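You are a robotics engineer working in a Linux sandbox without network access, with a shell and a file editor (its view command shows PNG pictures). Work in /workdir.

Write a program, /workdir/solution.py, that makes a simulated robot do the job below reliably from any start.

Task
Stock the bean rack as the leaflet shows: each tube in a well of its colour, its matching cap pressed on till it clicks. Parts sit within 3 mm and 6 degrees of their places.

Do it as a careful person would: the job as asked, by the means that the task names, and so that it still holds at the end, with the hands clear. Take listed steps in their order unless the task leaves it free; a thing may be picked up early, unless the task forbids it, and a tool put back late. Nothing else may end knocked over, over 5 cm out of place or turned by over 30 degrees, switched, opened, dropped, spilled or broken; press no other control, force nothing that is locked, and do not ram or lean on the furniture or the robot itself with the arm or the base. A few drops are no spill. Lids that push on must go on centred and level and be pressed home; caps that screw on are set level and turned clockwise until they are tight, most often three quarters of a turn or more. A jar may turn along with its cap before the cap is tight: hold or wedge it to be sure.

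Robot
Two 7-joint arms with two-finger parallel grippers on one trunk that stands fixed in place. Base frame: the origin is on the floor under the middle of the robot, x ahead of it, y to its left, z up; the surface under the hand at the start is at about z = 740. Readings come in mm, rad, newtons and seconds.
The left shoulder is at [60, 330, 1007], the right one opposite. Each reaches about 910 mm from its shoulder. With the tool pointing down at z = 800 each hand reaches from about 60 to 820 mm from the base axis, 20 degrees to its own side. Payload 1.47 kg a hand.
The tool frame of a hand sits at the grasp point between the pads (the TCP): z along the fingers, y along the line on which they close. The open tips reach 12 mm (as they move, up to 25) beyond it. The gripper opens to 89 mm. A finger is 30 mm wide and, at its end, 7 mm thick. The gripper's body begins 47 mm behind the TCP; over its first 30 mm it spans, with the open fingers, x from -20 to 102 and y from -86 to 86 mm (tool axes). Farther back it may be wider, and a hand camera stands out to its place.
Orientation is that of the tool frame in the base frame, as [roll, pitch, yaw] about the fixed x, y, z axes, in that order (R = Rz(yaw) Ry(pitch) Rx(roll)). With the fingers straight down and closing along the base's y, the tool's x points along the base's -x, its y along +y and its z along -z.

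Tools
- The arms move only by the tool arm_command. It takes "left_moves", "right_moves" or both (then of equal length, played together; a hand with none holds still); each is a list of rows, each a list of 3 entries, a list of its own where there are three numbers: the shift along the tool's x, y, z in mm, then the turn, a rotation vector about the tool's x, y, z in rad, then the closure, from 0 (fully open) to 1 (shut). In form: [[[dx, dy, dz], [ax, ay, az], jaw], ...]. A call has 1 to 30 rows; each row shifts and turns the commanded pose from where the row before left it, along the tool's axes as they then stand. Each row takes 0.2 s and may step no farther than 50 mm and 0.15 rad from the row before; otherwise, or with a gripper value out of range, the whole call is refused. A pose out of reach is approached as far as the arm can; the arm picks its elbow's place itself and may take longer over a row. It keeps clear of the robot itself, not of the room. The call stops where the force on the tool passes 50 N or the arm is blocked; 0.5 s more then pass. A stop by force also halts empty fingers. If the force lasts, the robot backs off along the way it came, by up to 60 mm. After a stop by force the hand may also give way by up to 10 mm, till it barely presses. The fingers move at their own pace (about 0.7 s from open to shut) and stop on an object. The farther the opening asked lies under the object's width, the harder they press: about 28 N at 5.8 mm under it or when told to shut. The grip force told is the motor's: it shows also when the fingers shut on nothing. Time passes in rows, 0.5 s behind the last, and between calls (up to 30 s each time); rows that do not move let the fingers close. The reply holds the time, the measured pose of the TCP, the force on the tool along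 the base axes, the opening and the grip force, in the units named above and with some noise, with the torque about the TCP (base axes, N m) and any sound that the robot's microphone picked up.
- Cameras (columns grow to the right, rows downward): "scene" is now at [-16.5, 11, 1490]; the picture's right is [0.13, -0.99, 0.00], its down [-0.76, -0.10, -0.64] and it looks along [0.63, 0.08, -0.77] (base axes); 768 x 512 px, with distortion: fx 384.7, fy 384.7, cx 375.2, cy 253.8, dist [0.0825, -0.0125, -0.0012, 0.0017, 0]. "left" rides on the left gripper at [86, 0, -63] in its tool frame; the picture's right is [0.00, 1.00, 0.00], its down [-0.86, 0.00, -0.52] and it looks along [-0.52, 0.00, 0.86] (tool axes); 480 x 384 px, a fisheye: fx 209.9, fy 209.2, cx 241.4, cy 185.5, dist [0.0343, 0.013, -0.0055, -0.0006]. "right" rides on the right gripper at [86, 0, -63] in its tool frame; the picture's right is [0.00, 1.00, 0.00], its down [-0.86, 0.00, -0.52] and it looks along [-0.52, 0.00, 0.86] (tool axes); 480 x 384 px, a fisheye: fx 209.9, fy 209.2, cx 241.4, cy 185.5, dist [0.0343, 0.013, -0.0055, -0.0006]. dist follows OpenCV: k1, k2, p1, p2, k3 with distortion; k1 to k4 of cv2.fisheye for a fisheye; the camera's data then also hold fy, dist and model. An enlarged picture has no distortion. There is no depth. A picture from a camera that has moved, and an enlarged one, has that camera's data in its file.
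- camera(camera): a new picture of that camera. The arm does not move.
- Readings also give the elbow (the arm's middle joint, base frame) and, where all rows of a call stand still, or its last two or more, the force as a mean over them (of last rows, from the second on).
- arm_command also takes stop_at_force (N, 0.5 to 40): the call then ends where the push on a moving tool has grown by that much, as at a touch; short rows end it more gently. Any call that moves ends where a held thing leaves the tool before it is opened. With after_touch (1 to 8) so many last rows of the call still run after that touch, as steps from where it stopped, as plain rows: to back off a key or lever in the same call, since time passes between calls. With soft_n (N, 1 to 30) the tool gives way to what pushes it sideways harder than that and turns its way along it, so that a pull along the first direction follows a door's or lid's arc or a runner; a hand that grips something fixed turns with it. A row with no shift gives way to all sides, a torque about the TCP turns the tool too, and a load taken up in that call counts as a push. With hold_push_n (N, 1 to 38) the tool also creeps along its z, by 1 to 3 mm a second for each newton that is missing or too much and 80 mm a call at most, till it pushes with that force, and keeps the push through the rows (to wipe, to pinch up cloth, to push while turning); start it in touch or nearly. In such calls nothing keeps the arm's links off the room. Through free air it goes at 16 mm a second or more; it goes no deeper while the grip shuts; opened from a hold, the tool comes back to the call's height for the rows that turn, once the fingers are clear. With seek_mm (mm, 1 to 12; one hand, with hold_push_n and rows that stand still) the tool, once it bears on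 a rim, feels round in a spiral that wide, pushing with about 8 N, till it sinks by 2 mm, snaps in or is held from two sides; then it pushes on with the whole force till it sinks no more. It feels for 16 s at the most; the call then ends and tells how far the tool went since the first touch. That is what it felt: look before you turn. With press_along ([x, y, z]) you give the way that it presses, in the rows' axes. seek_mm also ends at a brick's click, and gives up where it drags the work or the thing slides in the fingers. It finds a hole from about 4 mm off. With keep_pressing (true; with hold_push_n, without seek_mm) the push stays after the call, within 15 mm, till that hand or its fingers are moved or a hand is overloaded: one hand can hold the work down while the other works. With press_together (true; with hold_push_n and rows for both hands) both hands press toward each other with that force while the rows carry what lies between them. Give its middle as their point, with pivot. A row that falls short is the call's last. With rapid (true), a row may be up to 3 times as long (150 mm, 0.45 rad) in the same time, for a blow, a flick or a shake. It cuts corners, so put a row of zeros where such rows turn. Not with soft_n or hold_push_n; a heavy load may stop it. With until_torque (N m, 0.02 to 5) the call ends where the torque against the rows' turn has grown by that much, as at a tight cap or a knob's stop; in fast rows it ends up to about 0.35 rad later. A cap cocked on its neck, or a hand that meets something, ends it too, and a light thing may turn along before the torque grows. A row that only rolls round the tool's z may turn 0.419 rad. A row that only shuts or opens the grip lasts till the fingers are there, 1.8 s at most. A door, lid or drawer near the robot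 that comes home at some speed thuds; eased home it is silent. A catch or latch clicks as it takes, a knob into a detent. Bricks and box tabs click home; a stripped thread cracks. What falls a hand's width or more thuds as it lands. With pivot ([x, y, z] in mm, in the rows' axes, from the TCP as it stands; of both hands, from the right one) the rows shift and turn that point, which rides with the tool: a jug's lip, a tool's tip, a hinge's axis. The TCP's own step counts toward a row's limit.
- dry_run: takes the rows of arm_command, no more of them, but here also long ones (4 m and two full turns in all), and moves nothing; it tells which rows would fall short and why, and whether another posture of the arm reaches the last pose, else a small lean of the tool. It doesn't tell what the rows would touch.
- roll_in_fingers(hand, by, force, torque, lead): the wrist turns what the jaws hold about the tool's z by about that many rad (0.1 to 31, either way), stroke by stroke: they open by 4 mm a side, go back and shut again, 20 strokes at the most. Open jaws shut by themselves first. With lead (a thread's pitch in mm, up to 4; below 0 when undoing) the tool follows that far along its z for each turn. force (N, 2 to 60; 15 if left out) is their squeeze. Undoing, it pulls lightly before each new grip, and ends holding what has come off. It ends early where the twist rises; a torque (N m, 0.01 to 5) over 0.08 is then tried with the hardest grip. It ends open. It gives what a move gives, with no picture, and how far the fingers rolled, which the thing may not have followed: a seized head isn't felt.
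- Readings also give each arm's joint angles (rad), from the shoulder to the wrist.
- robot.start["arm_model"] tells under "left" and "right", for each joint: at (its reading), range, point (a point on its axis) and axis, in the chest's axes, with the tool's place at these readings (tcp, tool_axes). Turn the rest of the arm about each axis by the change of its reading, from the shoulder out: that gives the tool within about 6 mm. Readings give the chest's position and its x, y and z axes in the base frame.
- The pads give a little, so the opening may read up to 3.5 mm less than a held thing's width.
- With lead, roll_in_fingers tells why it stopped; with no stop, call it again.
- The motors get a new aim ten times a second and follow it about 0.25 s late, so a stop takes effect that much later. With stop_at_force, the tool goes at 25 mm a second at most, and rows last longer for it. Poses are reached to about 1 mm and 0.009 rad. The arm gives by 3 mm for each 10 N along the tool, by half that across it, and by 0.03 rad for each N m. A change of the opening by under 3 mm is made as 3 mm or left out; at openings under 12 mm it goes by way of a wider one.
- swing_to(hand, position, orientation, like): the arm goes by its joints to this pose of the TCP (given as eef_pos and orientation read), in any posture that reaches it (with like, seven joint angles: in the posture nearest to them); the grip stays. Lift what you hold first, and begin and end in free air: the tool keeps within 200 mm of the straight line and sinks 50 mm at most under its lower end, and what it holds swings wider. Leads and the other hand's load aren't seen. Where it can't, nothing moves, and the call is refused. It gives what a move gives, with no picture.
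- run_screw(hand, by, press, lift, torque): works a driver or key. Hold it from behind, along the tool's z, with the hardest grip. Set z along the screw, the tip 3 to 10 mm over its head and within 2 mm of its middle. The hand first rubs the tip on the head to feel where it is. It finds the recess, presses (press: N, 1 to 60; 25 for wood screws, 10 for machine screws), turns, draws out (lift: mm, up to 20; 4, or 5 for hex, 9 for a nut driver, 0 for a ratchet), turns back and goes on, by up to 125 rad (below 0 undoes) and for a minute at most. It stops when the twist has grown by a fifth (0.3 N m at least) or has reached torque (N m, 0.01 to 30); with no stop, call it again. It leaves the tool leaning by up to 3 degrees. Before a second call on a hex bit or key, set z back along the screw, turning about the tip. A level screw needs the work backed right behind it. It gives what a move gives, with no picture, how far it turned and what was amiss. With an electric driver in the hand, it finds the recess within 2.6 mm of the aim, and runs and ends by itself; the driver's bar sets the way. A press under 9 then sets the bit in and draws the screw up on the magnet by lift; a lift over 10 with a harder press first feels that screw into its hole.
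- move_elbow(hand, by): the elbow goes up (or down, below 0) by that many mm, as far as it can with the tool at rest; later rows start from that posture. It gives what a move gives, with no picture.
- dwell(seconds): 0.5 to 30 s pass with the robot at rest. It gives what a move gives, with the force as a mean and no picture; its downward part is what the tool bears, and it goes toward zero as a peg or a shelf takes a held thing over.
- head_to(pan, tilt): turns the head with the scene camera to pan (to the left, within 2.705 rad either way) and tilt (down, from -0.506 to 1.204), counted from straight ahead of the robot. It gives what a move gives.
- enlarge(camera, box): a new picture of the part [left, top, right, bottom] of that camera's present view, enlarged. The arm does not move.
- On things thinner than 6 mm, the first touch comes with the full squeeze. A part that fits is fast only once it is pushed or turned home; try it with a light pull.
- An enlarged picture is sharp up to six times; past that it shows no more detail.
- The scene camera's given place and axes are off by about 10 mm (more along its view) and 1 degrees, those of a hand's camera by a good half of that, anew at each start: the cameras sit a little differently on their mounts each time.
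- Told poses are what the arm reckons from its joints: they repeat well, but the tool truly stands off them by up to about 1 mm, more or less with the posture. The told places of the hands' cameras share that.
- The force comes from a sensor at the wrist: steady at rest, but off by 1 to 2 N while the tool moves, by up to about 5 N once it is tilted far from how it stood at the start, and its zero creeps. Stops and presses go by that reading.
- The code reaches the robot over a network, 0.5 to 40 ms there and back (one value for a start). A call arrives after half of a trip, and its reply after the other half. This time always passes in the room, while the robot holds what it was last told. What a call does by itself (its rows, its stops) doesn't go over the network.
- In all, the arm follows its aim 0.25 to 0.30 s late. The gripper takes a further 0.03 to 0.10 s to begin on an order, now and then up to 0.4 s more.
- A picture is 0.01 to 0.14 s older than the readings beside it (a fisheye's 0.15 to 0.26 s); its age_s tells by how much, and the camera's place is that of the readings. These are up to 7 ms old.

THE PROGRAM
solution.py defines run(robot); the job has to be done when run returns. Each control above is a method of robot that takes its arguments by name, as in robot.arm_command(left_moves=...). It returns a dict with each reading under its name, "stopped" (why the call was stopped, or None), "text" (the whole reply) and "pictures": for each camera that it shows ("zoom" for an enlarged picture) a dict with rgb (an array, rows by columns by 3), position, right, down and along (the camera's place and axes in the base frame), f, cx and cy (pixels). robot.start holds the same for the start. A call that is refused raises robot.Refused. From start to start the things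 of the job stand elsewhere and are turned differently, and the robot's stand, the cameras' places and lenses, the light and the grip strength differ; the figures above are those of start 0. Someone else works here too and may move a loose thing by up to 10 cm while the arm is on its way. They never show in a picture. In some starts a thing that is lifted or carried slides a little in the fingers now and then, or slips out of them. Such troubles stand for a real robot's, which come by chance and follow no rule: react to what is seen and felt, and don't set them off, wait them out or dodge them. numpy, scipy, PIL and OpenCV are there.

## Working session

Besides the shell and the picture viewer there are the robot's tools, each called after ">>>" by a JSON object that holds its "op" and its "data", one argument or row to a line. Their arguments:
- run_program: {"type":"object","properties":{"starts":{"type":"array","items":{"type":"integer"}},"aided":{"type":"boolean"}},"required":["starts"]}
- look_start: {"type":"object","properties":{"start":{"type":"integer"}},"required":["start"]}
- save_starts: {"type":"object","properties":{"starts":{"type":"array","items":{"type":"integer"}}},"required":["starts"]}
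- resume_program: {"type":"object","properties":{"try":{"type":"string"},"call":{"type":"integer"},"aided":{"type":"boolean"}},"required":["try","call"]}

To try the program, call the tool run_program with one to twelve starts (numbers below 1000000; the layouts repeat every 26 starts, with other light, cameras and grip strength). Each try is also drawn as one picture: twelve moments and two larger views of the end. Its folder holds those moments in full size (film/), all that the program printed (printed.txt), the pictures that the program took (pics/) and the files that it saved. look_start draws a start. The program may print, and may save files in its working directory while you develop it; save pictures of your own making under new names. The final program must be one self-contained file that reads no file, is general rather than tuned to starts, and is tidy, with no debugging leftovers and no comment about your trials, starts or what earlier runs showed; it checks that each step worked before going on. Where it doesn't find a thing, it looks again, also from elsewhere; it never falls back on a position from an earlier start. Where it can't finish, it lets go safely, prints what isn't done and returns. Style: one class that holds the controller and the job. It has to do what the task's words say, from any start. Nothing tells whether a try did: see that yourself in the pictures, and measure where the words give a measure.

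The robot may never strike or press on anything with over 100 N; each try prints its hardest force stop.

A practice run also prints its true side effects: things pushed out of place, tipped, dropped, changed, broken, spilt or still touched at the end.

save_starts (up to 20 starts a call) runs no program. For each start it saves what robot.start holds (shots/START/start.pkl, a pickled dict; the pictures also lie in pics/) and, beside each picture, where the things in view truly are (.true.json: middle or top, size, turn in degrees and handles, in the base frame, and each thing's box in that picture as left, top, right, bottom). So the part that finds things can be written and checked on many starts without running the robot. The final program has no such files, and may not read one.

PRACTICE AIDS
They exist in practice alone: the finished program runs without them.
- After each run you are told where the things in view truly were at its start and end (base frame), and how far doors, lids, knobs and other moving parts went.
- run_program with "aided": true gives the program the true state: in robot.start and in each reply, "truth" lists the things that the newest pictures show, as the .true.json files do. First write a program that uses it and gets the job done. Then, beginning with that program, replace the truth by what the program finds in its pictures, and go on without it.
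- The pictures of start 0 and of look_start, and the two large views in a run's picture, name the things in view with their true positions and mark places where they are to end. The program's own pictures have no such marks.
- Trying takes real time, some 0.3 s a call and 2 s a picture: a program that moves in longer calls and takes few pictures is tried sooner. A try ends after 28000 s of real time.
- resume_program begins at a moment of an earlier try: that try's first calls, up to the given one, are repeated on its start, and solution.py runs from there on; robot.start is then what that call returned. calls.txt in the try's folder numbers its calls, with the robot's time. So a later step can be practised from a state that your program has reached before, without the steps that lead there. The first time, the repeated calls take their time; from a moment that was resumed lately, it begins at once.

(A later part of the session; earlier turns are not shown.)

```bash
cd /workdir/dev; cat src/40_plan.py; cat off.py o1.py t5.py t7.py
```

```text
    # ------------------------------------------------------------------ room for the hand

    def leaflet_distance(self, points):
        """A lower bound of the distance to the leaflet and the stand behind it."""
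        corners, along, normal = self.leaflet.corners, self.leaflet.along, self.leaflet.normal
        normals = np.array([normal, along, -along, UP])
        return np.max(points @ normals.T - np.max(corners @ normals.T, axis=0), axis=-1)

    @staticmethod
    def cells(points):
        rows, columns = (np.clip(points[..., i] - MAP_ORIGIN[i] + 0.5, 0, MAP_SHAPE[i] - 1).astype(np.int32) for i in (0, 1))
        return rows * MAP_SHAPE[1] + columns

    def add_part(self, heights, part):
        rim = circle(170) @ frame_along(part.axis).T
        for start, end, radius in SHAPES[part.kind].solid:
            profile = [(height, radius) for height in np.arange(start, end, 0.7)]
            profile += list(product((start, end), np.arange(radius, 0, -0.7)))
            points = np.vstack([part.base + part.axis * height + rim * size for height, size in profile])
            np.maximum.at(heights.ravel(), self.cells(points), points[:, 2].astype(np.float32))

    def terrain(self, without=None):
        """The height of the top of everything over the table, once for each of the margins."""
        heights = np.full(MAP_SHAPE, TABLE_Z, np.float32)

        def slab(corners, z):
            cells = np.round(16 * (np.asarray(corners)[:, 1::-1] - MAP_ORIGIN[::-1])).astype(np.int32)
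            cv2.fillConvexPoly(heights, cv2.convexHull(cells), float(z), shift=4)

        for board in self.boards:
            slab(board, TABLE_Z + BOARD_HEIGHT)
        for collar in self.collars:
            slab(collar + circle(16)[:, :2] * COLLAR_RADIUS, TABLE_Z + BOARD_HEIGHT + COLLAR_HEIGHT)
        for near, z in ((-RACK_HALF[1], LOW_TIER), (0.0, HIGH_TIER)):
            slab(self.on_rack([[x, y, 0] for x in (-RACK_HALF[0], RACK_HALF[0]) for y in (near, RACK_HALF[1])]), TABLE_Z + z)
        foot, top = self.leaflet.corners[:2], self.leaflet.corners[2:]
        for share in np.linspace(0, 1, 60):
            edge = foot + (top - foot) * share
            slab(np.vstack([edge, top - self.leaflet.normal * 200]), edge[:, 2].max() + 5)
        wall = max(top[:, 0].max() + 45, WORK_AREA[-1, 0])
        heights[int(wall - MAP_ORIGIN[0]):] = 2 * TABLE_Z
        for part in self.loose + self.stocked_parts():
            if part is not without:
                self.add_part(heights, part)
        maps = []
        for margin, growth in zip(MARGINS, np.diff([0, *MARGINS])):
            shape = cv2.MORPH_ELLIPSE if growth < 6 else cv2.MORPH_RECT
            heights = cv2.dilate(heights, cv2.getStructuringElement(shape, (2 * growth + 1,) * 2))
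            on_floor = (heights < TABLE_Z + BOARD_HEIGHT + 1) & (margin < MARGINS[-1])
            maps.append((heights + np.where(on_floor, np.float32(1.8), np.float32(margin + 0.8))).ravel())
        return maps

    @staticmethod
    def tip_length(opening):
        """How far the fingers reach beyond the TCP."""
        return np.sqrt(3025 - (opening / 2 - 9) ** 2) - 29.9

    def hand_points(self, opening, with_body=True):
        finger = np.vstack([box_points(FINGER_BOXES[:2], 7.0), box_points(FINGER_BOXES[2:], 12.0)])
        finger = finger + [0, opening / 2, self.tip_length(opening)]
        return np.vstack([finger, finger * [1, -1, 1]] + [box_points(BODY_BOXES, 24.0)] * with_body)

    def load_points(self, hand):
        """The hand and what it holds, in its tool frame."""
        points = self.hand_points(self.reading[hand + "_grip_width"])
        return np.vstack([points, self.hull_points(self.held[hand])]) if self.held[hand] else points

    @staticmethod
    def placed(points, positions, axes):
        return positions[:, None].astype(np.float32) + points.astype(np.float32) @ axes.transpose(0, 2, 1).astype(np.float32)

    def lift_needed(self, terrain, points):
        """For each cloud of points, how far it has to rise to pass over everything near it."""
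        return np.max(terrain[-1][self.cells(points)] - points[..., 2], axis=-1)

    # ------------------------------------------------------------------ reach

    def forward(self, hand, joints):
        """For rows of joint angles: the TCP, the tool's axes, and a point on and the direction of each joint."""
        model, count = self.robot.start["arm_model"][hand], len(joints)
        rotation = np.tile(np.transpose(self.robot.start["chest axes"]), (count, 1, 1))
        shift, points, axes = np.tile(self.robot.start["chest position"], (count, 1)), [], []
        for angles, at, point, axis in zip(joints.T, model["at"], np.array(model["point"]), unit(model["axis"])):
            points.append(shift + rotation @ point)
            axes.append(rotation @ axis)
            rotation = rotation @ turn(np.outer(angles - at, axis))
            shift = points[-1] - rotation @ point
        tool = rotation @ np.transpose(model["tool_axes"])
        return shift + rotation @ np.array(model["tcp"]), tool, np.stack(points, axis=1), np.stack(axes, axis=1)

    def postures(self, hand, positions, axes):
        """Elbow-up joint angles for tool poses, and a cost of each: infinite where it is out of reach."""
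        joints = np.tile([0.0, 0.2, 0.0, 1.6, 0.0, 1.3, 0.0], (len(positions), 1))
        shoulder = self.forward(hand, joints[:1])[2][0, 0]
        wrists = positions - 250 * axes[:, :, 2] - shoulder
        joints[:, 0] = -SIDE[hand] * np.arctan2(wrists[:, 1], wrists[:, 0])
        _, tool, _, spins = self.forward(hand, joints)
        twist = Rotation.from_matrix(tool.transpose(0, 2, 1) @ axes).as_quat(canonical=True)
        joints[:, 6] = 2 * np.arctan2(twist[:, 2], twist[:, 3]) * np.sum(spins[:, 6] * tool[:, :, 2], axis=1)
        for _ in range(9):
            tcp, tool, points, spins = self.forward(hand, joints)
            error = np.hstack([(positions - tcp) / 300, Rotation.from_matrix(axes @ tool.transpose(0, 2, 1)).as_rotvec()])
            jacobian = np.concatenate([np.cross(spins, tcp[:, None] - points) / 300, spins], axis=2)
            jacobian[:, 2] = 0
            step = np.linalg.solve(jacobian @ jacobian.transpose(0, 2, 1) + 1e-3 * np.eye(7), jacobian @ error[..., None])
            joints += step[..., 0] / np.maximum(np.abs(step).max(axis=1) / 0.7, 1)
        joints[:, 6] = (joints[:, 6] + np.pi) % (2 * np.pi) - np.pi
        low, high = np.transpose(self.robot.start["arm_model"][hand]["range"])
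        room = np.minimum(joints - low, high - joints).min(axis=1)
        stretch = np.linalg.norm(points[:, 5] - shoulder, axis=1)
        crossing = np.maximum(-SIDE[hand] * (wrists[:, 1] + shoulder[1]) - 40, 0)
        costs = (np.maximum(stretch - 590, 0) / 40) ** 2 + (crossing / 110) ** 2 + 2 * np.maximum(0.7 - room, 0)
        costs += 0.25 * joints[:, 4] ** 2 + 0.04 * joints[:, 6] ** 2
        fine = (np.abs(error).max(axis=1) < 0.01) & (room > 0.2) & (stretch < FULL_STRETCH) & (crossing < 240)
        return joints, np.where(fine & (joints[:, 5] > 0.15) & (np.abs(joints[:, 4]) < 1.7), costs, np.inf)

    # ------------------------------------------------------------------ grasps

    def grasps(self, part):
        """Ways to hold a part, as its pose in the tool frame, each with its width and a cost."""
        grasps = []
        for low, high, radius in SHAPES[part.kind].grips:
            tip, hand = self.tip_length(2 * radius), self.hand_points(2 * radius + 2)
            for lean, depth, height in product(LEANS, (-3, 2.5, 6, 13), np.linspace(low, high, 5 + (high - low > 50) * 2)):
                axis = np.array([np.sin(lean), 0, -np.cos(lean)])
                grasp = self.posed(part, UP * (tip - depth) - axis * height, axis)
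                line = grasp.base + np.outer(np.linspace(low, high, 30), axis)
                inset = np.minimum(16 - np.abs(line[:, 0]), np.minimum(tip - line[:, 2], line[:, 2] - tip + 39))
                contact = np.mean(inset > 1.5) * (high - low) / min(high - low, 28)
                if contact > 0.45 and self.distance_to(grasp, hand).min() > 0.3 and self.hull_points(grasp)[:, 2].min() > -40:
                    grasp.width = 2 * radius
                    grasp.cost = 4 * (1 - min(contact, 1)) + 0.3 * max(6 - inset.max(), 0)
                    grasps.append(grasp)
        return grasps

    def hand_poses(self, grasps, part, terrain):
        """The tool's poses that hold a part with each grasp, spun about its axis, and what their room costs."""
        spins = frame_along(part.axis) @ turn(np.outer(np.arange(24) * np.pi / 12, UP))
        held_axes = np.array([grasp.axis for grasp in grasps])
        across = unit(np.cross([0, 1, 0], held_axes))
        frames = np.stack([across, np.cross(held_axes, across), held_axes], axis=-1)
        axes = spins[None] @ frames.transpose(0, 2, 1)[:, None]
        positions = part.base - np.einsum("gsij,gj->gsi", axes, np.array([grasp.base for grasp in grasps]))
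        tilts = angle_between(axes[..., 2], -UP)
        own = np.zeros(MAP_SHAPE, np.float32)
        self.add_part(own, part)
        poses = Record(positions=positions, axes=axes, grades=np.zeros(tilts.shape, int), lifts=np.zeros(tilts.shape))
        part_lift = self.lift_needed(terrain, self.hull_points(part))
        widths = np.array([grasp.width for grasp in grasps])
        for width in np.unique(widths):
            upright = (tilts < STEEPEST_TILT) & (widths == width)[:, None]
            points = self.placed(self.hand_points(width + FINGER_PLAY), positions[upright], axes[upright])
            cells, shut = self.cells(points), self.placed(self.hand_points(width, False), positions[upright], axes[upright])
            passes = np.all(points[..., 2] > own.ravel()[cells], axis=1) & np.all(shut[..., 2] > terrain[0][self.cells(shut)], axis=1)
            poses.grades[upright] = passes * sum(np.all(points[..., 2] > heights[cells], axis=1) for heights in terrain[:-1])
            poses.lifts[upright] = np.maximum(self.lift_needed(terrain, points), max(part_lift, 35)) + 4
        poses.costs = MARGIN_COSTS[poses.grades] + 2.5 * tilts ** 2
        return poses

    def reach_costs(self, hand, poses, wanted):
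        """The costs of poses with the arm's share, for the wanted grasps: down at the part and lifted."""
        costs = np.full(poses.costs.shape, np.inf)
        chosen = np.isfinite(poses.costs) & wanted[:, None]
        if chosen.any():
            lifted = poses.positions[chosen] + np.outer(poses.lifts[chosen], UP)
            reach = self.postures(hand, np.vstack([poses.positions[chosen], lifted]), np.vstack([poses.axes[chosen]] * 2))[1]
            noise = self.random.random(chosen.sum()) * 0.4 * min(self.setbacks, 5)
            costs[chosen] = poses.costs[chosen] + reach.reshape(2, -1).mean(axis=0) + noise
        return costs

    def mark_in_sight(self, grasp):
        """Whether the hand's own camera can measure a part that is held like this."""
        sight = CAMERA_AT - self.mark_middle(grasp)
        return grasp.kind in ("cap", "funnel") or np.sin(angle_between(sight, grasp.axis)) > 0.36

    def plan_transfer(self, part, goal, terrain):
        """The cheapest hand, grasp and pose to take a part with so that it can be put at the goal, or None."""
        grasps = self.grasps(part)
        take, put = self.hand_poses(grasps, part, terrain), self.hand_poses(grasps, goal, terrain)
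        own_costs = np.array([grasp.cost + 1.5 * (not self.mark_in_sight(grasp)) for grasp in grasps])
        rough = own_costs + take.costs.min(axis=1) + put.costs.min(axis=1)
        leans = np.array([grasp.axis for grasp in grasps]).round(3)
        alike = np.all(leans[:, None] == leans[None], axis=2)
        wanted = np.isfinite(rough) & (np.sum(alike & (rough[None] < rough[:, None]), axis=1) < 3)
        plans = []
        for hand in SIDE:
            costs = self.reach_costs(hand, take, wanted)
            costs += (own_costs + self.reach_costs(hand, put, np.isfinite(costs).any(axis=1)).min(axis=1))[:, None]
            best = np.unravel_index(np.argmin(costs), costs.shape)
            plans.append(Record(hand=hand, cost=costs[best], grasp=grasps[best[0]], position=take.positions[best],
                                axes=take.axes[best], lift=take.lifts[best], grade=take.grades[best], part=part, goal=goal))
        plan = min(plans, key=lambda plan: plan.cost)
        return plan if np.isfinite(plan.cost) else None

    def plan_putting(self, hand, goal):
        """The best pose to put the held part at the goal with, or None."""
        poses = self.hand_poses([self.held[hand]], goal, self.terrain())
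        costs = self.reach_costs(hand, poses, np.array([True]))[0]
        best = 0, np.argmin(costs)
        if np.isfinite(costs.min()):
            return Record(position=poses.positions[best], axes=poses.axes[best], lift=poses.lifts[best])
        return None

    def seat(self, kind, well):
        """The pose in which a part is stocked."""
        base = WELLS[well] - UP * WELL_DEPTH
        if kind == "cap":
            base = self.stocked["tube", well].base + UP * (SHAPES["tube"].height - CAP_OVERLAP)
        return Record(kind=kind, colour=self.rack.colours.get(well), base=self.on_rack(base), axis=UP)

    def table_spots(self, part):
        """Poses for a part on the bare table, where both hands reach it: standing, or else lying."""
        cells = np.argwhere(self.bare_table[::5, ::5] > 40) * 5
        spots = np.column_stack([self.from_plan(cells[:, ::-1]), np.full(len(cells), TABLE_Z)])
        room = self.bare_table[tuple(cells.T)]
        room = np.minimum(room, np.max(np.abs((spots - self.rack.origin) @ self.rack.axes)[:, :2] - RACK_HALF, axis=1))
        for other in self.loose:
            if other is not part:
                room = np.minimum(room, self.distance_to(other, spots + UP * 15))
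        costs = np.linalg.norm(spots[:, :2] - [430, 0], axis=1) + 5 * np.maximum(85 - room, 0)
        standing, lying = [], []
        for _ in range(2):
            spot = spots[np.argmin(costs)]
            costs += 300 * (np.linalg.norm(spots - spot, axis=1) < 120)
            standing.append(self.posed(part, spot, UP))
            for axis in np.array([[-1.0, 0, 0], [0, 1, 0], [0, -1, 0]]):
                base = spot - axis * SHAPES[part.kind].height / 2
                lying.append(self.posed(part, base + UP * (TABLE_Z - self.lowest_z(part.kind, base, axis)), axis))
        return standing + lying

    def plan_move(self, part, seat):
        """Take a part straight to its seat if that is easy, else to the table, to be taken anew from there."""
        terrain = self.terrain(without=part)
        direct = seat and part.axis[2] > 0.5 and self.plan_transfer(part, seat, terrain)
        spots = self.table_spots(part)
        if direct and (direct.cost < 5 or np.linalg.norm(part.base - spots[0].base) < 60):
            return direct
        for spot in spots:
            if staged := self.plan_transfer(part, spot, terrain):
                return direct if direct and direct.cost < staged.cost + 3.5 else staged
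        return direct or None
import sys, glob, pickle, json, time; sys.path.insert(0,'/workdir/dev')
src=''.join(open(f).read() for f in sorted(glob.glob('/workdir/dev/src/*.py')))
exec(compile(src,'src','exec'))
open('/tmp/src.py','w').write(src)
np.set_printoptions(precision=2,suppress=True,linewidth=170)
from mont import mont
def job(start):
    r=Record(start=pickle.load(open(f'/workdir/shots/{start}/start.pkl','rb')),Refused=ValueError)
    return BeanRackStocker(r)
def truth(start):
    seen={}
    for c in ['scene','left','right']:
        for t in json.load(open(f'/workdir/shots/{start}/pics/000_{c}.true.json'))['things']: seen[(t['name'],tuple(t['centre']))]=t
    return list(seen.values())
def undist(p):
    K=np.array([[p['f'],0,p['cx']],[0,p['fy'],p['cy']],[0,0,1]])
    return dict(p,rgb=cv2.undistort(p['rgb'],K,p['dist']))
def show(v): return np.clip(np.nan_to_num(v.rgb),0,255).astype(np.uint8).copy()
def draw(J,v,im,part,col=(0,255,255)):
    for u in J.project(v,np.vstack([q[0] for q in J.outline(part,part.base,part.axis,J.eye(v))]))[::2]:
        if np.abs(u).max()<5000: cv2.circle(im,(int(round(u[0])),int(round(u[1]))),0,col,-1)
    a,b=J.project(v,np.array([part.base,part.base+part.axis*SHAPES[part.kind].height])).clip(-5000,5000).round().astype(int)
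    cv2.line(im,tuple(a),tuple(b),col,1); cv2.circle(im,tuple(b),2,col,-1)
from off import *
import pickle
RUNS={0:'007_start0',3:'007_start3',4:'007_start4',6:'008_start6',7:'007_start7',8:'007_start8',10:'007_start10',12:'007_start12'}
def setup(s,verbose=True):
    J=job(s); L={e['tag']:e for e in pickle.load(open(f'/workdir/runs/{RUNS[s]}/log.pkl','rb'))}
    V={}
    for k in ['scene_right:scene','zone_left_0:left','zone_right_0:right']+list(L):
        if ':' in k and k[:4] not in('grip','fing'): V[k.split(':')[0]]=J.make_view(k.split(':')[1],L[k]['pic'])
    first=[e for e in pickle.load(open(f'/workdir/runs/{RUNS[s]}/log.pkl','rb')) if e['tag']=='scene'][0]
    V['scene']=J.make_view('scene',undist(first['pic']))
    t=time.time(); J.find_rack(V['scene_rack']); o0=J.rack.origin.copy()
    rms=J.calibrate([V[k] for k in V if 'rack' in k])
    J.find_leaflet(V['scene'])
    tr=[t for t in truth(s) if 'rack' in t['name']][0]
    if verbose:
        print(s,o0,J.rack.origin,'%.1f'%np.degrees(np.arctan2(J.rack.axes[1,0],J.rack.axes[0,0])),tr['centre'],tr['yaw'],''.join(J.rack.colours[w][0] for w in RINGED_WELLS),'rms %.2f'%rms,'%.1fs'%(time.time()-t))
        print('   ',[(c,J.mount[c]*[1,1,1,1e3,1e3,1e3]) for c in J.mount]); print('   leaflet',J.leaflet.corners.round().tolist(),J.leaflet.normal)
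    return J,V
if __name__=='__main__':
    for s in RUNS: setup(s)
from o2 import *
import pickle
def world(s):
    J,V=setup(s,False)
    J.map_boards([V[k] for k in V if k.startswith(('zone','scene_l','scene_ri'))]); J.map_bare_table(V['scene'])
    for h in SIDE: J.find_parts([V[f'scene_{h}'],V[f'zone_{h}_0'],V[f'zone_{h}_1']])
    return J
def desc(J,pl):
    g=pl.grasp
    return '%s cost %.1f lean %.0f tilt %.0f grade %d lift %.0f gcost %.1f'%(pl.hand,pl.cost,np.degrees(np.arctan2(g.axis[0],-g.axis[2])),np.degrees(angle_between(pl.axes[:,2],-UP)),pl.grade,pl.lift,g.cost)
if __name__=='__main__':
  for s in map(int,sys.argv[1:]):
    f=f'/tmp/world{s}.pkl'
    try: J=job(s); J.__dict__.update(pickle.load(open(f,'rb')))
    except FileNotFoundError:
        J=world(s); pickle.dump({k:getattr(J,k) for k in 'rack leaflet boards collars bare_table loose mount'.split()},open(f,'wb'))
    print('start',s,J.rack.origin,len(J.boards),len(J.collars))
    for kind,wells in STEPS:
        for well in wells:
            seat=J.seat(kind,well); done=False
            for part in [p for p in J.loose if J.name(p)==J.name(seat)]:
                line='  %-10s %d %s t%2.0f'%(J.name(part),well,part.base.round(),np.degrees(angle_between(part.axis,UP))); t=time.time()
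                for k in range(3):
                    pl=J.plan_move(part,seat)
                    if not pl: line+=' | NONE'; break
                    line+=' | '+desc(J,pl); J.loose=[p for p in J.loose if p is not part]
                    if pl.goal is seat: J.stocked[kind,well]=J.within(seat,J.rack.origin,J.rack.axes); done=True; break
                    part=pl.goal; J.loose.append(part); line+=' -> %s'%part.base[:2]
                print(line,'%.1fs'%(time.time()-t))
                if done: break
            if not done: J.stocked[kind,well]=J.within(seat,J.rack.origin,J.rack.axes)
from t5 import *
def seats(J,label):
    J.loose=[]; J.stocked={}; out=[]
    for kind,wells in STEPS:
        for well in wells:
            seat=J.seat(kind,well); T=J.terrain(); G=[g for g in J.grasps(seat) if g.axis[2]<-0.6]
            P=J.hand_poses(G,seat,T); own=np.array([g.cost for g in G])
            if kind=='cap': own=own+np.where([J.hull_points(g)[:,2].max()>J.tip_length(36)+1+16*abs(g.axis[0]) for g in G],0,np.inf)
            c={h:J.reach_costs(h,P,np.isfinite(own))+own[:,None] for h in SIDE}
            h=min(c,key=lambda h:c[h].min()); b=np.unravel_index(np.argmin(c[h]),c[h].shape)
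            out.append('%s%d:%s%.1f/%.0f/%d'%(kind[0],well,h[0],c[h].min(),np.degrees(angle_between(P.axes[b][:,2],-UP)),P.grades[b]) if c[h].min()>3 else '')
            J.stocked[kind,well]=J.within(seat,J.rack.origin,J.rack.axes)
    print(label,' '.join(o for o in out if o))
if __name__=='__main__':
  for s in map(int,sys.argv[1:]):
    J=job(s); J.__dict__.update(pickle.load(open(f'/tmp/world12.pkl','rb'))); J.boards=[];J.collars=[]
    t=[t for t in truth(s) if 'rack' in t['name']][0]
    J.rack.origin=np.array([*t['centre'][:2],740.]); J.rack.axes=turn(UP*np.radians(t['yaw']))
    J.leaflet.corners[:,:2]+=J.rack.origin[:2]-[684,-12]+[10,0]
    seats(J,f"{s} {t['centre'][:2]} {t['yaw']}")
```

```bash
cd /workdir/dev; cat exp_base.py; cat ../solution.py | tail -120; ls ../runs ../shots ..
```

```text
import time, pickle
import numpy as np
from scipy.spatial.transform import Rotation as Rot
np.set_printoptions(precision=3, suppress=True, linewidth=150)
def tool(yaw, tilt=0.0):
    """tool x (camera side) points to azimuth yaw; tilt>0 leans tool z toward that azimuth"""
    h=np.array([np.cos(yaw),np.sin(yaw),0]); Z=np.array([0,0,1.])
    z=-Z*np.cos(tilt)+h*np.sin(tilt); x=h*np.cos(tilt)+Z*np.sin(tilt)
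    return np.c_[x,np.cross(z,x),z]
class B:
    def __init__(s, robot):
        s.r=robot; s.st=dict(robot.start); s.jaw={'left':0.,'right':0.}; s.log=[]
    def call(s, name, **k):
        t=time.time()
        r=getattr(s.r,name)(**k)
        s.st.update({a:b for a,b in r.items() if a!='pictures'})
        s.dt=time.time()-t
        return r
    def pose(s,h):
        return np.array(s.st[h+'_eef_pos']), Rot.from_euler('xyz',s.st[h+'_orientation']).as_matrix()
    def rows(s,h,p1,R1,step=40,rstep=0.14,jaw=None):
        p0,R0=s.pose(h)
        w=Rot.from_matrix(R0.T@R1).as_rotvec()
        n=int(max(1,np.ceil(np.linalg.norm(p1-p0)/step),np.ceil(np.linalg.norm(w)/rstep)))
        out=[];R=R0
        if jaw is not None: s.jaw[h]=jaw
        for i in range(n):
            out.append([(R.T@(p1-p0)/n).tolist(),(w/n).tolist(),s.jaw[h]])
            R=R@Rot.from_rotvec(w/n).as_matrix()
        return out
    def move(s,h,p1,R1=None,step=40,jaw=None,**k):
        p1=np.array(p1,float)
        if R1 is None: R1=s.pose(h)[1]
        rows=s.rows(h,p1,R1,step,jaw=jaw)
        for i in range(0,len(rows),30):
            r=s.call('arm_command',**{h+'_moves':rows[i:i+30]},**k)
            if r['stopped']: break
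        p,R=s.pose(h)
        print('move',h,p1,'err',p-p1,Rot.from_matrix(R@R1.T).as_rotvec(),r['stopped'],'%.1fs'%s.dt,'F',s.st[h+'_ft_force'],'w',s.st[h+'_grip_width'],list(r.get('pictures',{})))
        return r
    def grip(s,h,jaw):
        s.jaw[h]=jaw
        r=s.call('arm_command',**{h+'_moves':[[[0,0,0],[0,0,0],jaw]]})
        print('grip',jaw,s.st[h+'_grip_width'],s.st[h+'_grip_force'])
        return r
    def swing(s,h,p,R,like=None):
        k={} if like is None else {'like':list(map(float,like))}
        r=s.call('swing_to',hand=h,position=list(map(float,p)),orientation=Rot.from_matrix(R).as_euler('xyz').tolist(),**k)
        print('swing',h,s.st[h+'_eef_pos'],s.st[h+'_joint angles'],r['stopped'],'%.1fs'%s.dt)
        return r
    def keep(s,r,tag=''):
        for c,p in r['pictures'].items():
            s.log.append(dict(tag=tag,cam=c,pic=p,st={a:b for a,b in s.st.items() if a not in('pictures','arm_model','text')}))
    def pic(s,cam,tag=''):
        r=s.call('camera',camera=cam); s.keep(r,tag); return r['pictures'][cam]
    def zoom(s,cam,box,tag=''):
        r=s.call('enlarge',camera=cam,box=list(box)); s.keep(r,tag+':'+cam); return r['pictures']['zoom']
    def save(s):
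        pickle.dump(s.log,open('log.pkl','wb'))
def project(p,P):
    R=np.c_[p['right'],p['down'],p['along']]; X=(np.atleast_2d(P)-p['position'])@R
    import cv2
    x=X[:,:2]/X[:,2:]
    K=np.array([[p['f'],0,p['cx']],[0,p.get('fy',p['f']),p['cy']],[0,0,1]])
    if p.get('model')=='fisheye': return cv2.fisheye.distortPoints(x[None],K,np.array(p['dist']))[0]
    return cv2.projectPoints(X,np.zeros(3),np.zeros(3),K,np.array(p.get('dist',np.zeros(5))))[0][:,0]
def zoomat(b,cam,p,P,tag):
    uv=project(p,P); h,w=p['rgb'].shape[:2]
    lo=np.clip(uv.min(0),0,[w,h]); hi=np.clip(uv.max(0),0,[w,h])
    return b.zoom(cam,[int(lo[0]),int(lo[1]),int(hi[0]),int(hi[1])],tag)
def ring(c,r):
    a=np.linspace(0,6.28,16); return np.array(c)+np.c_[np.cos(a)*r,np.sin(a)*r,0*a]
def gocam(b,h,cam,yaw,tilt):
    R=tool(yaw,tilt); p=np.array(cam)-R@np.array([86,0,-63.])
    rows=b.rows(h,p,R,50)
    rows+= [[[0,0,0],[0,0,0],b.jaw[h]]]*2
    for i in range(0,len(rows),30):
        r=b.call('arm_command',**{h+'_moves':rows[i:i+30]})
    print(h,p,'err',b.pose(h)[0]-p,r['stopped'],b.st[h+'_joint angles'],'%.1f'%b.dt)
import sys
def brief(b,h,r,tag=''):
    print(tag,'p',b.pose(h)[0],'F',b.st[h+'_ft_force'],'T',b.st[h+'_ft_torque'],'w',b.st[h+'_grip_width'],b.st[h+'_grip_force'],'| stop',r['stopped'],'|',[l for l in r['text'].split('\n') if not l.startswith(('left_','right_','chest','head','t:','truth'))])
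def tr(b,name,near):
    r=b.call('camera',camera='scene')
    c=[t for t in r['truth'] if name in t['name']]
    t=min(c,key=lambda t:np.linalg.norm(np.array(t['centre'])-near))
    print('   truth',t['centre'],t['tilt'],t['foot_top_z'])
def rel(b,h,d,n=1,**k):
    R=b.pose(h)[1]
    return b.call('arm_command',**{h+'_moves':[[(R.T@np.array(d,float)/n).tolist(),[0,0,0],b.jaw[h]]]*n},**k)
def handzoom(b,h,tag):
    return b.zoom(h,[140,90,340,290],tag)
        for i in range(n):
            out.append([(R.T@(p1-p0)/n).tolist(),(w/n).tolist(),s.jaw[h]])
            R=R@Rot.from_rotvec(w/n).as_matrix()
        return out
    def move(s,h,p1,R1=None,step=40,jaw=None,**k):
        p1=np.array(p1,float)
        if R1 is None: R1=s.pose(h)[1]
        rows=s.rows(h,p1,R1,step,jaw=jaw)
        for i in range(0,len(rows),30):
            r=s.call('arm_command',**{h+'_moves':rows[i:i+30]},**k)
            if r['stopped']: break
        p,R=s.pose(h)
        print('move',h,p1,'err',p-p1,Rot.from_matrix(R@R1.T).as_rotvec(),r['stopped'],'%.1fs'%s.dt,'F',s.st[h+'_ft_force'],'w',s.st[h+'_grip_width'],list(r.get('pictures',{})))
        return r
    def grip(s,h,jaw):
        s.jaw[h]=jaw
        r=s.call('arm_command',**{h+'_moves':[[[0,0,0],[0,0,0],jaw]]})
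        print('grip',jaw,s.st[h+'_grip_width'],s.st[h+'_grip_force'])
        return r
    def swing(s,h,p,R,like=None):
        k={} if like is None else {'like':list(map(float,like))}
        r=s.call('swing_to',hand=h,position=list(map(float,p)),orientation=Rot.from_matrix(R).as_euler('xyz').tolist(),**k)
        print('swing',h,s.st[h+'_eef_pos'],s.st[h+'_joint angles'],r['stopped'],'%.1fs'%s.dt)
        return r
    def keep(s,r,tag=''):
        for c,p in r['pictures'].items():
            s.log.append(dict(tag=tag,cam=c,pic=p,st={a:b for a,b in s.st.items() if a not in('pictures','arm_model','text')}))
    def pic(s,cam,tag=''):
        r=s.call('camera',camera=cam); s.keep(r,tag); return r['pictures'][cam]
    def zoom(s,cam,box,tag=''):
        r=s.call('enlarge',camera=cam,box=list(box)); s.keep(r,tag+':'+cam); return r['pictures']['zoom']
    def save(s):
        pickle.dump(s.log,open('log.pkl','wb'))
def project(p,P):
    R=np.c_[p['right'],p['down'],p['along']]; X=(np.atleast_2d(P)-p['position'])@R
    import cv2
    x=X[:,:2]/X[:,2:]
    K=np.array([[p['f'],0,p['cx']],[0,p.get('fy',p['f']),p['cy']],[0,0,1]])
    if p.get('model')=='fisheye': return cv2.fisheye.distortPoints(x[None],K,np.array(p['dist']))[0]
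    return cv2.projectPoints(X,np.zeros(3),np.zeros(3),K,np.array(p.get('dist',np.zeros(5))))[0][:,0]
def zoomat(b,cam,p,P,tag):
    uv=project(p,P); h,w=p['rgb'].shape[:2]
    lo=np.clip(uv.min(0),0,[w,h]); hi=np.clip(uv.max(0),0,[w,h])
    return b.zoom(cam,[int(lo[0]),int(lo[1]),int(hi[0]),int(hi[1])],tag)
def ring(c,r):
    a=np.linspace(0,6.28,16); return np.array(c)+np.c_[np.cos(a)*r,np.sin(a)*r,0*a]
def gocam(b,h,cam,yaw,tilt):
    R=tool(yaw,tilt); p=np.array(cam)-R@np.array([86,0,-63.])
    rows=b.rows(h,p,R,50)
    rows+= [[[0,0,0],[0,0,0],b.jaw[h]]]*2
    for i in range(0,len(rows),30):
        r=b.call('arm_command',**{h+'_moves':rows[i:i+30]})
    print(h,p,'err',b.pose(h)[0]-p,r['stopped'],b.st[h+'_joint angles'],'%.1f'%b.dt)
import sys
def brief(b,h,r,tag=''):
    print(tag,'p',b.pose(h)[0],'F',b.st[h+'_ft_force'],'T',b.st[h+'_ft_torque'],'w',b.st[h+'_grip_width'],b.st[h+'_grip_force'],'| stop',r['stopped'],'|',[l for l in r['text'].split('\n') if not l.startswith(('left_','right_','chest','head','t:','truth'))])
def tr(b,name,near):
    r=b.call('camera',camera='scene')
    c=[t for t in r['truth'] if name in t['name']]
    t=min(c,key=lambda t:np.linalg.norm(np.array(t['centre'])-near))
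    print('   truth',t['centre'],t['tilt'],t['foot_top_z'])
def rel(b,h,d,n=1,**k):
    R=b.pose(h)[1]
    return b.call('arm_command',**{h+'_moves':[[(R.T@np.array(d,float)/n).tolist(),[0,0,0],b.jaw[h]]]*n},**k)
def handzoom(b,h,tag):
    return b.zoom(h,[140,90,340,290],tag)
import os
def sw(b,h,p,R):
    s=1 if h=='left' else -1
    az=np.arctan2(p[1]-330*s,p[0]-60)
    b.swing(h,p,R,like=[-s*az,0.1,0,1.9,0,1.3,0])
def fine(b,h,p,tol=.35):
    for i in range(4):
        e=np.array(p)-b.pose(h)[0]
        if np.abs(e[:2]).max()<tol and abs(e[2])<1: break
        rel(b,h,e*(1 if np.linalg.norm(e)>2 else .8),int(np.linalg.norm(e)/40)+1)
    print('  fine',i,np.array(p)-b.pose(h)[0])
def brief(b,h,r,tag=''):
    print(tag,'t',b.st['t'],'p',b.pose(h)[0],'F',b.st[h+'_ft_force'],'w',b.st[h+'_grip_width'],'|',r['stopped'],'|',[l for l in r['text'].split('\n') if not l.startswith(('left','right','chest','head','t:','truth','stopped'))])
def run(robot):
    sys.stdout=open('out.txt','w',buffering=1)
    print(os.getcwd())
    b=B(robot)
    park={'left':([330,520,1030],0.6),'right':([330,-520,1030],-0.6)}
    for h in park:
        b.swing(h,park[h][0],tool(park[h][1]),like=[-0.6,-0.5,0,2.3,0,1.3,0])
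    h='left'; R=tool(-0.14)
    b.grip(h,0.5)
    sw(b,h,[499,227,950],R); fine(b,h,[499,227,880]); fine(b,h,[499,227,848])
    r=b.grip(h,1); rel(b,h,[0,0,120],3)
    W=np.array([464.41,18.48])
    sw(b,h,[*W,950],R); fine(b,h,[*W,890]); tr(b,'bean tube',[*W,850])
    for off in ([1.5,0],[2.5,0],[3.5,0],[0,2.5],[0,-2.5],[-2.5,0],[-5,0]):
        fine(b,h,[*(W+off),888])
        r=rel(b,h,[0,0,-26],13,stop_at_force=5); brief(b,h,r,f'down{off}')
        if b.pose(h)[0][2]>878:
            r=b.call('arm_command',left_moves=[[[0,0,0],[0,0,0],1]]*3,hold_push_n=8,seek_mm=6); brief(b,h,r,'seek'); tr(b,'bean tube',[*W,850])
        rel(b,h,[0,0,892-b.pose(h)[0][2]],3); print('  up',b.pose(h)[0])
    fine(b,h,[*W,888]); r=rel(b,h,[0,0,-26],13,stop_at_force=5); brief(b,h,r,f'down')
    b.grip(h,0.55); tr(b,'bean tube',[*W,850]); rel(b,h,[0,0,90],3)
    b.swing(h,park[h][0],tool(park[h][1]),like=[-0.6,-0.5,0,2.3,0,1.3,0])
    h='right'; R=tool(0.0)
    b.grip(h,0.48)
    sw(b,h,[540,-332,880],R); fine(b,h,[540,-332,800]); fine(b,h,[540,-332,778])
    r=b.grip(h,1); rel(b,h,[0,0,150],4)
    sw(b,h,[*W,950],R); fine(b,h,[*W,900]); tr(b,'cap',[*W,850])
    for off in ([0,0],[1.5,0],[2.5,0],[3.5,0],[0,2.5],[0,-2.5],[-2.5,0],[-5,0]):
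        fine(b,h,[*(W+off),898])
        r=rel(b,h,[0,0,-22],11,stop_at_force=4); brief(b,h,r,f'down{off}'); tr(b,'cap',[*W,850])
        if b.pose(h)[0][2]>887:
            r=b.call('arm_command',right_moves=[[[0,0,0],[0,0,0],1]]*3,hold_push_n=5,seek_mm=6); brief(b,h,r,'seek'); tr(b,'cap',[*W,850])
        rel(b,h,[0,0,902-b.pose(h)[0][2]],3); print('  up',b.pose(h)[0]); tr(b,'bean tube',[*W,820])
    fine(b,h,[*W,898]); r=rel(b,h,[0,0,-22],11,stop_at_force=4); brief(b,h,r,f'down')
    b.grip(h,0.48); tr(b,'cap',[*W,850]); rel(b,h,[0,0,30],2); b.grip(h,1); fine(b,h,[*W,902])
    r=rel(b,h,[0,0,-12],6,stop_at_force=4); brief(b,h,r,f'tip')
    for k in range(2):
        r=b.call('arm_command',right_moves=[[[0,0,0],[0,0,0],1]]*10,hold_push_n=38); brief(b,h,r,'press'); tr(b,'cap',[*W,850])
    r=b.call('dwell',seconds=1); brief(b,h,r,'dwell')
    r=rel(b,h,[0,0,40],2); brief(b,h,r,'up'); tr(b,'cap',[*W,850])
    print(r['text'])
..:
dev
pics
runs
shots
solution.py
start0

../runs:
002_start1
003_start0
004_start0
005_start0
005_start6
006_start0
006_start6
007_start0
007_start10
007_start12
007_start3
007_start4
007_start6
007_start7
007_start8
008_start6
009_start0
010_start0
010_start26

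../shots:
0
1
10
11
12
2
3
4
5
6
7
8
9
```

View /workdir/start0/pics/000_scene.png

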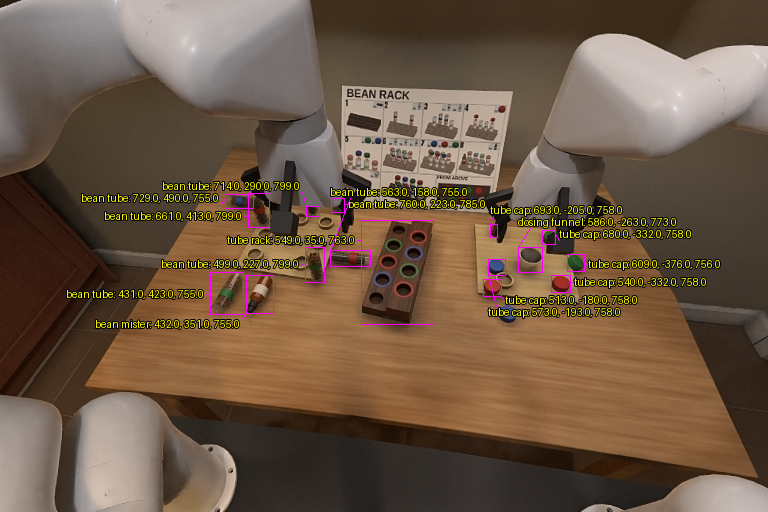

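```bash
cd /workdir; cat runs/010_start0/out.txt | cut -c1-260 | head -120; ls runs/010_start0 runs/007_start0 runs/007_start0/pics | head -80
```

```text
/workdir/runs/010_start0
swing left [330.1, 520.1, 1030.1] [-0.616, -0.508, 0.002, 2.334, 0.003, 1.316, -0.014] None 2.4s
swing right [329.8, -520.0, 1030.2] [-0.586, -0.506, -0.021, 2.332, -0.012, 1.318, 0.0] None 2.4s
grip 0.5 44.4 0.1
swing left [499.2, 226.1, 949.7] [0.208, -0.04, 0.024, 2.138, -0.002, 1.044, 0.094] None 1.2s
  fine 2 [-0.3  0.3 -0.1]
  fine 3 [ 0.4 -0.2 -0.1]
grip 1 29.5 27.5
swing left [464.7, 18.4, 949.9] [0.827, 0.154, -0.182, 1.908, 0.033, 1.086, 0.492] None 1.6s
  fine 1 [ 0.01 -0.22  0.  ]
   truth [464.0, 19.0, 841.0] 1 [792.0, 891.0]
  fine 1 [-0.09 -0.22  0.1 ]
down[1.5, 0] t 22.1 p [465.9  18.6 881.7] F [-0.5, 0.2, -0.3] w 29.5 | stopped in row 6 (left hand): the force on the tool changed by as much as was asked; the commanded pose now lies on the row's line, as far along as the tool got | []
seek t 26.9 p [465.4  18.2 865.4] F [0.0, -0.2, 0.3] w 29.5 | stopped in row 3 (left hand): it sank and bears again, or is held from two sides; the commanded pose is now the measured one | ['the left tool went since the first touch: [-0.6, -0.3, -16.2]']
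   truth [465.0, 19.0, 817.0] 1 [768.0, 866.0]
  up [465.6  18.  892.2]
  fine 2 [ 0.11  0.28 -0.1 ]
down[2.5, 0] t 31.4 p [466.4  18.4 881.9] F [0.0, -0.2, -0.5] w 29.5 | stopped in row 6 (left hand): the force on the tool changed by as much as was asked; the commanded pose now lies on the row's line, as far along as the tool got | []
seek t 34.9 p [466.8  18.9 865.7] F [-0.1, -0.3, 0.4] w 29.5 | stopped in row 3 (left hand): it sank and bears again, or is held from two sides; the commanded pose is now the measured one | ['the left tool went since the first touch: [-0.4, 1.0, -16.6]']
   truth [466.0, 19.0, 817.0] 2 [768.0, 867.0]
  up [466.4  19.2 891.7]
  fine 2 [ 0.21 -0.32  0.8 ]
down[3.5, 0] t 39.4 p [467.7  18.5 882. ] F [-0.5, -0.1, 0.3] w 29.5 | stopped in row 6 (left hand): the force on the tool changed by as much as was asked; the commanded pose now lies on the row's line, as far along as the tool got | []
seek t 42.6 p [466.2  18.2 865.6] F [0.0, 0.0, 0.3] w 29.5 | stopped in row 3 (left hand): it sank and bears again, or is held from two sides; the commanded pose is now the measured one | ['the left tool went since the first touch: [-1.5, 0.0, -16.2]']
   truth [466.0, 19.0, 817.0] 2 [768.0, 867.0]
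  up [466.1  18.4 891.9]
  fine 1 [-0.19 -0.12 -0.5 ]
down[0, 2.5] t 46.3 p [465.3  20.6 882.9] F [0.0, -0.2, -0.6] w 29.5 | stopped in row 6 (left hand): the force on the tool changed by as much as was asked; the commanded pose now lies on the row's line, as far along as the tool got | []
seek t 53.8 p [468.7  19.4 866.3] F [0.1, -0.3, 0.3] w 29.5 | stopped in row 3 (left hand): it sank and bears again, or is held from two sides; the commanded pose is now the measured one | ['the left tool went since the first touch: [3.4, -1.1, -16.9]']
   truth [467.0, 19.0, 818.0] 4 [768.0, 868.0]
  up [468.8  19.8 892.3]
  fine 3 [-0.19  0.18 -0.7 ]
down[0, -2.5] t 59.1 p [464.6  15.9 883. ] F [0.0, -0.2, 0.4] w 29.5 | stopped in row 6 (left hand): the force on the tool changed by as much as was asked; the commanded pose now lies on the row's line, as far along as the tool got | []
seek t 68.5 p [468.4  19.7 865.6] F [-0.1, -0.3, 0.8] w 29.5 | stopped in row 3 (left hand): it sank and bears again, or is held from two sides; the commanded pose is now the measured one | ['the left tool went since the first touch: [3.3, 4.2, -17.5]']
   truth [467.0, 19.0, 818.0] 3 [768.0, 868.0]
  up [467.8  20.1 892. ]
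  fine 1 [-0.29  0.28  0.2 ]
down[-2.5, 0] t 72.2 p [462.5  18.2 883. ] F [0.0, -0.2, 0.2] w 29.5 | stopped in row 6 (left hand): the force on the tool changed by as much as was asked; the commanded pose now lies on the row's line, as far along as the tool got | []
seek t 89.4 p [470.9  23.4 882.1] F [-3.8, -2.7, 8.7] w 29.5 | None | ['the left tool went since the first touch: [8.1, 5.7, -0.7]']
   truth [469.0, 22.0, 835.0] 5 [784.0, 885.0]
  up [471.   27.3 886. ]
  fine 2 [ 0.31 -0.12 -0.1 ]
down[-5, 0] t 94.0 p [459.5  18.  882.5] F [0.1, -0.3, -0.1] w 29.5 | stopped in row 6 (left hand): the force on the tool changed by as much as was asked; the commanded pose now lies on the row's line, as far along as the tool got | []
seek t 111.1 p [459.6   9.7 883.3] F [3.1, 1.4, 7.4] w 29.5 | None | ['the left tool went since the first touch: [-0.4, -8.4, 0.9]']
   truth [457.0, 10.0, 836.0] 7 [785.0, 887.0]
  up [455.9   9.6 886.6]
  fine 2 [ 0.21 -0.32  0.8 ]
down t 115.7 p [464.9  18.1 881.9] F [0.0, -0.2, 0.3] w 29.5 | stopped in row 6 (left hand): the force on the tool changed by as much as was asked; the commanded pose now lies on the row's line, as far along as the tool got | []
grip 0.55 40.5 0.0
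   truth [518.0, 29.0, 801.0] 90 [780.0, 822.0]
swing left [329.9, 520.5, 1029.6] [-0.616, -0.506, 0.0, 2.335, 0.002, 1.314, -0.017] None 1.7s
grip 0.48 46.3 0.1
swing right [540.4, -330.7, 879.5] [0.007, 0.145, -0.01, 2.131, 0.003, 0.873, -0.005] None 1.0s
  fine 3 [-0.3 -0.3  0.5]
  fine 3 [-0.6  0.4  0.1]
grip 1 36.0 27.9
swing right [464.5, 18.9, 950.3] [0.885, 0.23, -0.19, 1.808, 0.049, 1.108, 0.677] None 2.0s
  fine 2 [ 0.31 -0.02  0.1 ]
   truth [463.0, 19.0, 880.0] 0 [871.0, 888.0]
  fine 1 [-0.09  0.08  0.  ]
down[0, 0] t 139.0 p [464.2  18.3 876.1] F [-0.3, 0.2, 0.0] w 36.0 | None | []
   truth [463.0, 19.0, 856.0] 0 [847.0, 864.0]
  up [464.4  18.3 902.5]
   truth [518.0, 28.0, 801.0] 90 [780.0, 822.0]
  fine 1 [-0.09 -0.12  0.3 ]
down[1.5, 0] t 143.8 p [465.6  18.7 875.3] F [-0.1, -0.1, 0.0] w 36.0 | None | []
   truth [464.0, 19.0, 855.0] 0 [846.0, 863.0]
  up [465.8  18.4 902.1]
   truth [518.0, 28.0, 801.0] 90 [780.0, 822.0]
  fine 2 [-0.19 -0.32  0.4 ]
down[2.5, 0] t 149.5 p [466.5  18.6 875.1] F [-0.4, 0.0, -0.5] w 36.0 | None | []
   truth [465.0, 19.0, 855.0] 0 [846.0, 863.0]
  up [466.7  18.6 902.3]
   truth [518.0, 28.0, 801.0] 90 [780.0, 822.0]
  fine 3 [-0.09 -0.82  0.9 ]
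down[3.5, 0] t 156.7 p [468.   18.5 875.7] F [0.2, -0.1, -0.4] w 36.0 | None | []
   truth [467.0, 19.0, 856.0] 0 [847.0, 864.0]
  up [467.8  18.4 901.7]
   truth [518.0, 28.0, 801.0] 90 [780.0, 822.0]
  fine 3 [ 0.91 -0.32  0.2 ]
down[0, 2.5] t 163.9 p [463.8  21.3 875.7] F [-0.1, 0.3, -0.3] w 36.0 | None | []
   truth [463.0, 22.0, 855.0] 0 [847.0, 864.0]
  up [463.8  21.  902.8]
   truth [518.0, 28.0, 801.0] 90 [780.0, 822.0]
  fine 2 [ 0.01 -0.12  0.  ]
down[0, -2.5] t 169.5 p [464.4  16.8 875.4] F [-0.1, 0.1, -0.5] w 36.0 | None | []
   truth [463.0, 17.0, 855.0] 0 [847.0, 864.0]
  up [463.9  16.5 902.2]
   truth [518.0, 28.0, 801.0] 90 [780.0, 822.0]
  fine 1 [ 0.01  0.08 -0.1 ]
down[-2.5, 0] t 174.3 p [461.8  18.3 876. ] F [-0.1, 0.4, -0.3] w 36.0 | None | []
   truth [461.0, 19.0, 855.0] 0 [847.0, 864.0]
  up [462.4  18.2 902.5]
   truth [518.0, 28.0, 801.0] 90 [780.0, 822.0]
  fine 2 [ 0.21 -0.32  0.1 ]
down[-5, 0] t 180.0 p [459.6  18.2 875.7] F [0.0, 0.0, -0.7] w 36.0 | None | []
   truth [458.0, 19.0, 855.0] 0 [847.0, 864.0]
  up [459.2  18.2 902.9]
   truth [518.0, 28.0, 801.0] 90 [780.0, 822.0]
  fine 3 [0.11 0.68 0.1 ]
down t 187.2 p [464.4  18.4 876. ] F [0.0, 0.4, -0.6] w 36.0 | None | []
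grip 0.48 46.1 0.1
   truth [464.0, 19.0, 796.0] 115 [769.0, 823.0]
grip 1 0.0 21.8
  fine 1 [ 0.01 -0.22  0.  ]
tip t 192.9 p [464.3  18.7 889.4] F [-0.5, 0.3, -0.4] w 0.0 | None | []
press t 195.5 p [464.5  21.5 839.3] F [-4.8, -1.7, 14.5] w 0.0 | None | []
   truth [464.0, 19.0, 796.0] 114 [769.0, 823.0]
press t 198.2 p [464.1  30.  838.6] F [-14.6, 1.4, 37.3] w 0.0 | None | []
   truth [465.0, 19.0, 796.0] 112 [769.0, 823.0]
dwell t 199.7 p [464.2  30.  838.6] F [-14.7, 1.3, 37.4] w 0.0 | None | []
up t 200.9 p [464.8  19.5 852.8] F [0.1, 0.5, -0.5] w 0.0 | None | []
   truth [465.0, 19.0, 796.0] 112 [769.0, 823.0]
t: 200.9
left_eef_pos: [330.2, 520.1, 1030.0]
left_orientation: [-3.142, 0.0, 0.597]
left_ft_force: [0.1, -0.1, 0.4]
left_ft_torque: [0.02, 0.03, 0.01]
left_grip_width: 40.5
left_grip_force: 0.0
runs/007_start0:
calls.txt
film
film.png
log.pkl
out.txt
pics
printed.txt
solution.py

runs/007_start0/pics:
000_left.json
000_left.png
000_right.json
000_right.png
000_scene.json
000_scene.png
005_scene.json
005_scene.png
006_zoom.json
006_zoom.png
007_zoom.json
007_zoom.png
008_zoom.json
008_zoom.png
010_zoom.json
010_zoom.png
013_zoom.json
013_zoom.png
015_zoom.json
015_zoom.png
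018_zoom.json
018_zoom.png
020_zoom.json
020_zoom.png
023_zoom.json
023_zoom.png
027_zoom.json
027_zoom.png
029_zoom.json
029_zoom.png
032_zoom.json
032_zoom.png
034_zoom.json
034_zoom.png
037_zoom.json
037_zoom.png
039_zoom.json
039_zoom.png

runs/010_start0:
calls.txt
film
film.png
out.txt
pics
printed.txt
solution.py
```

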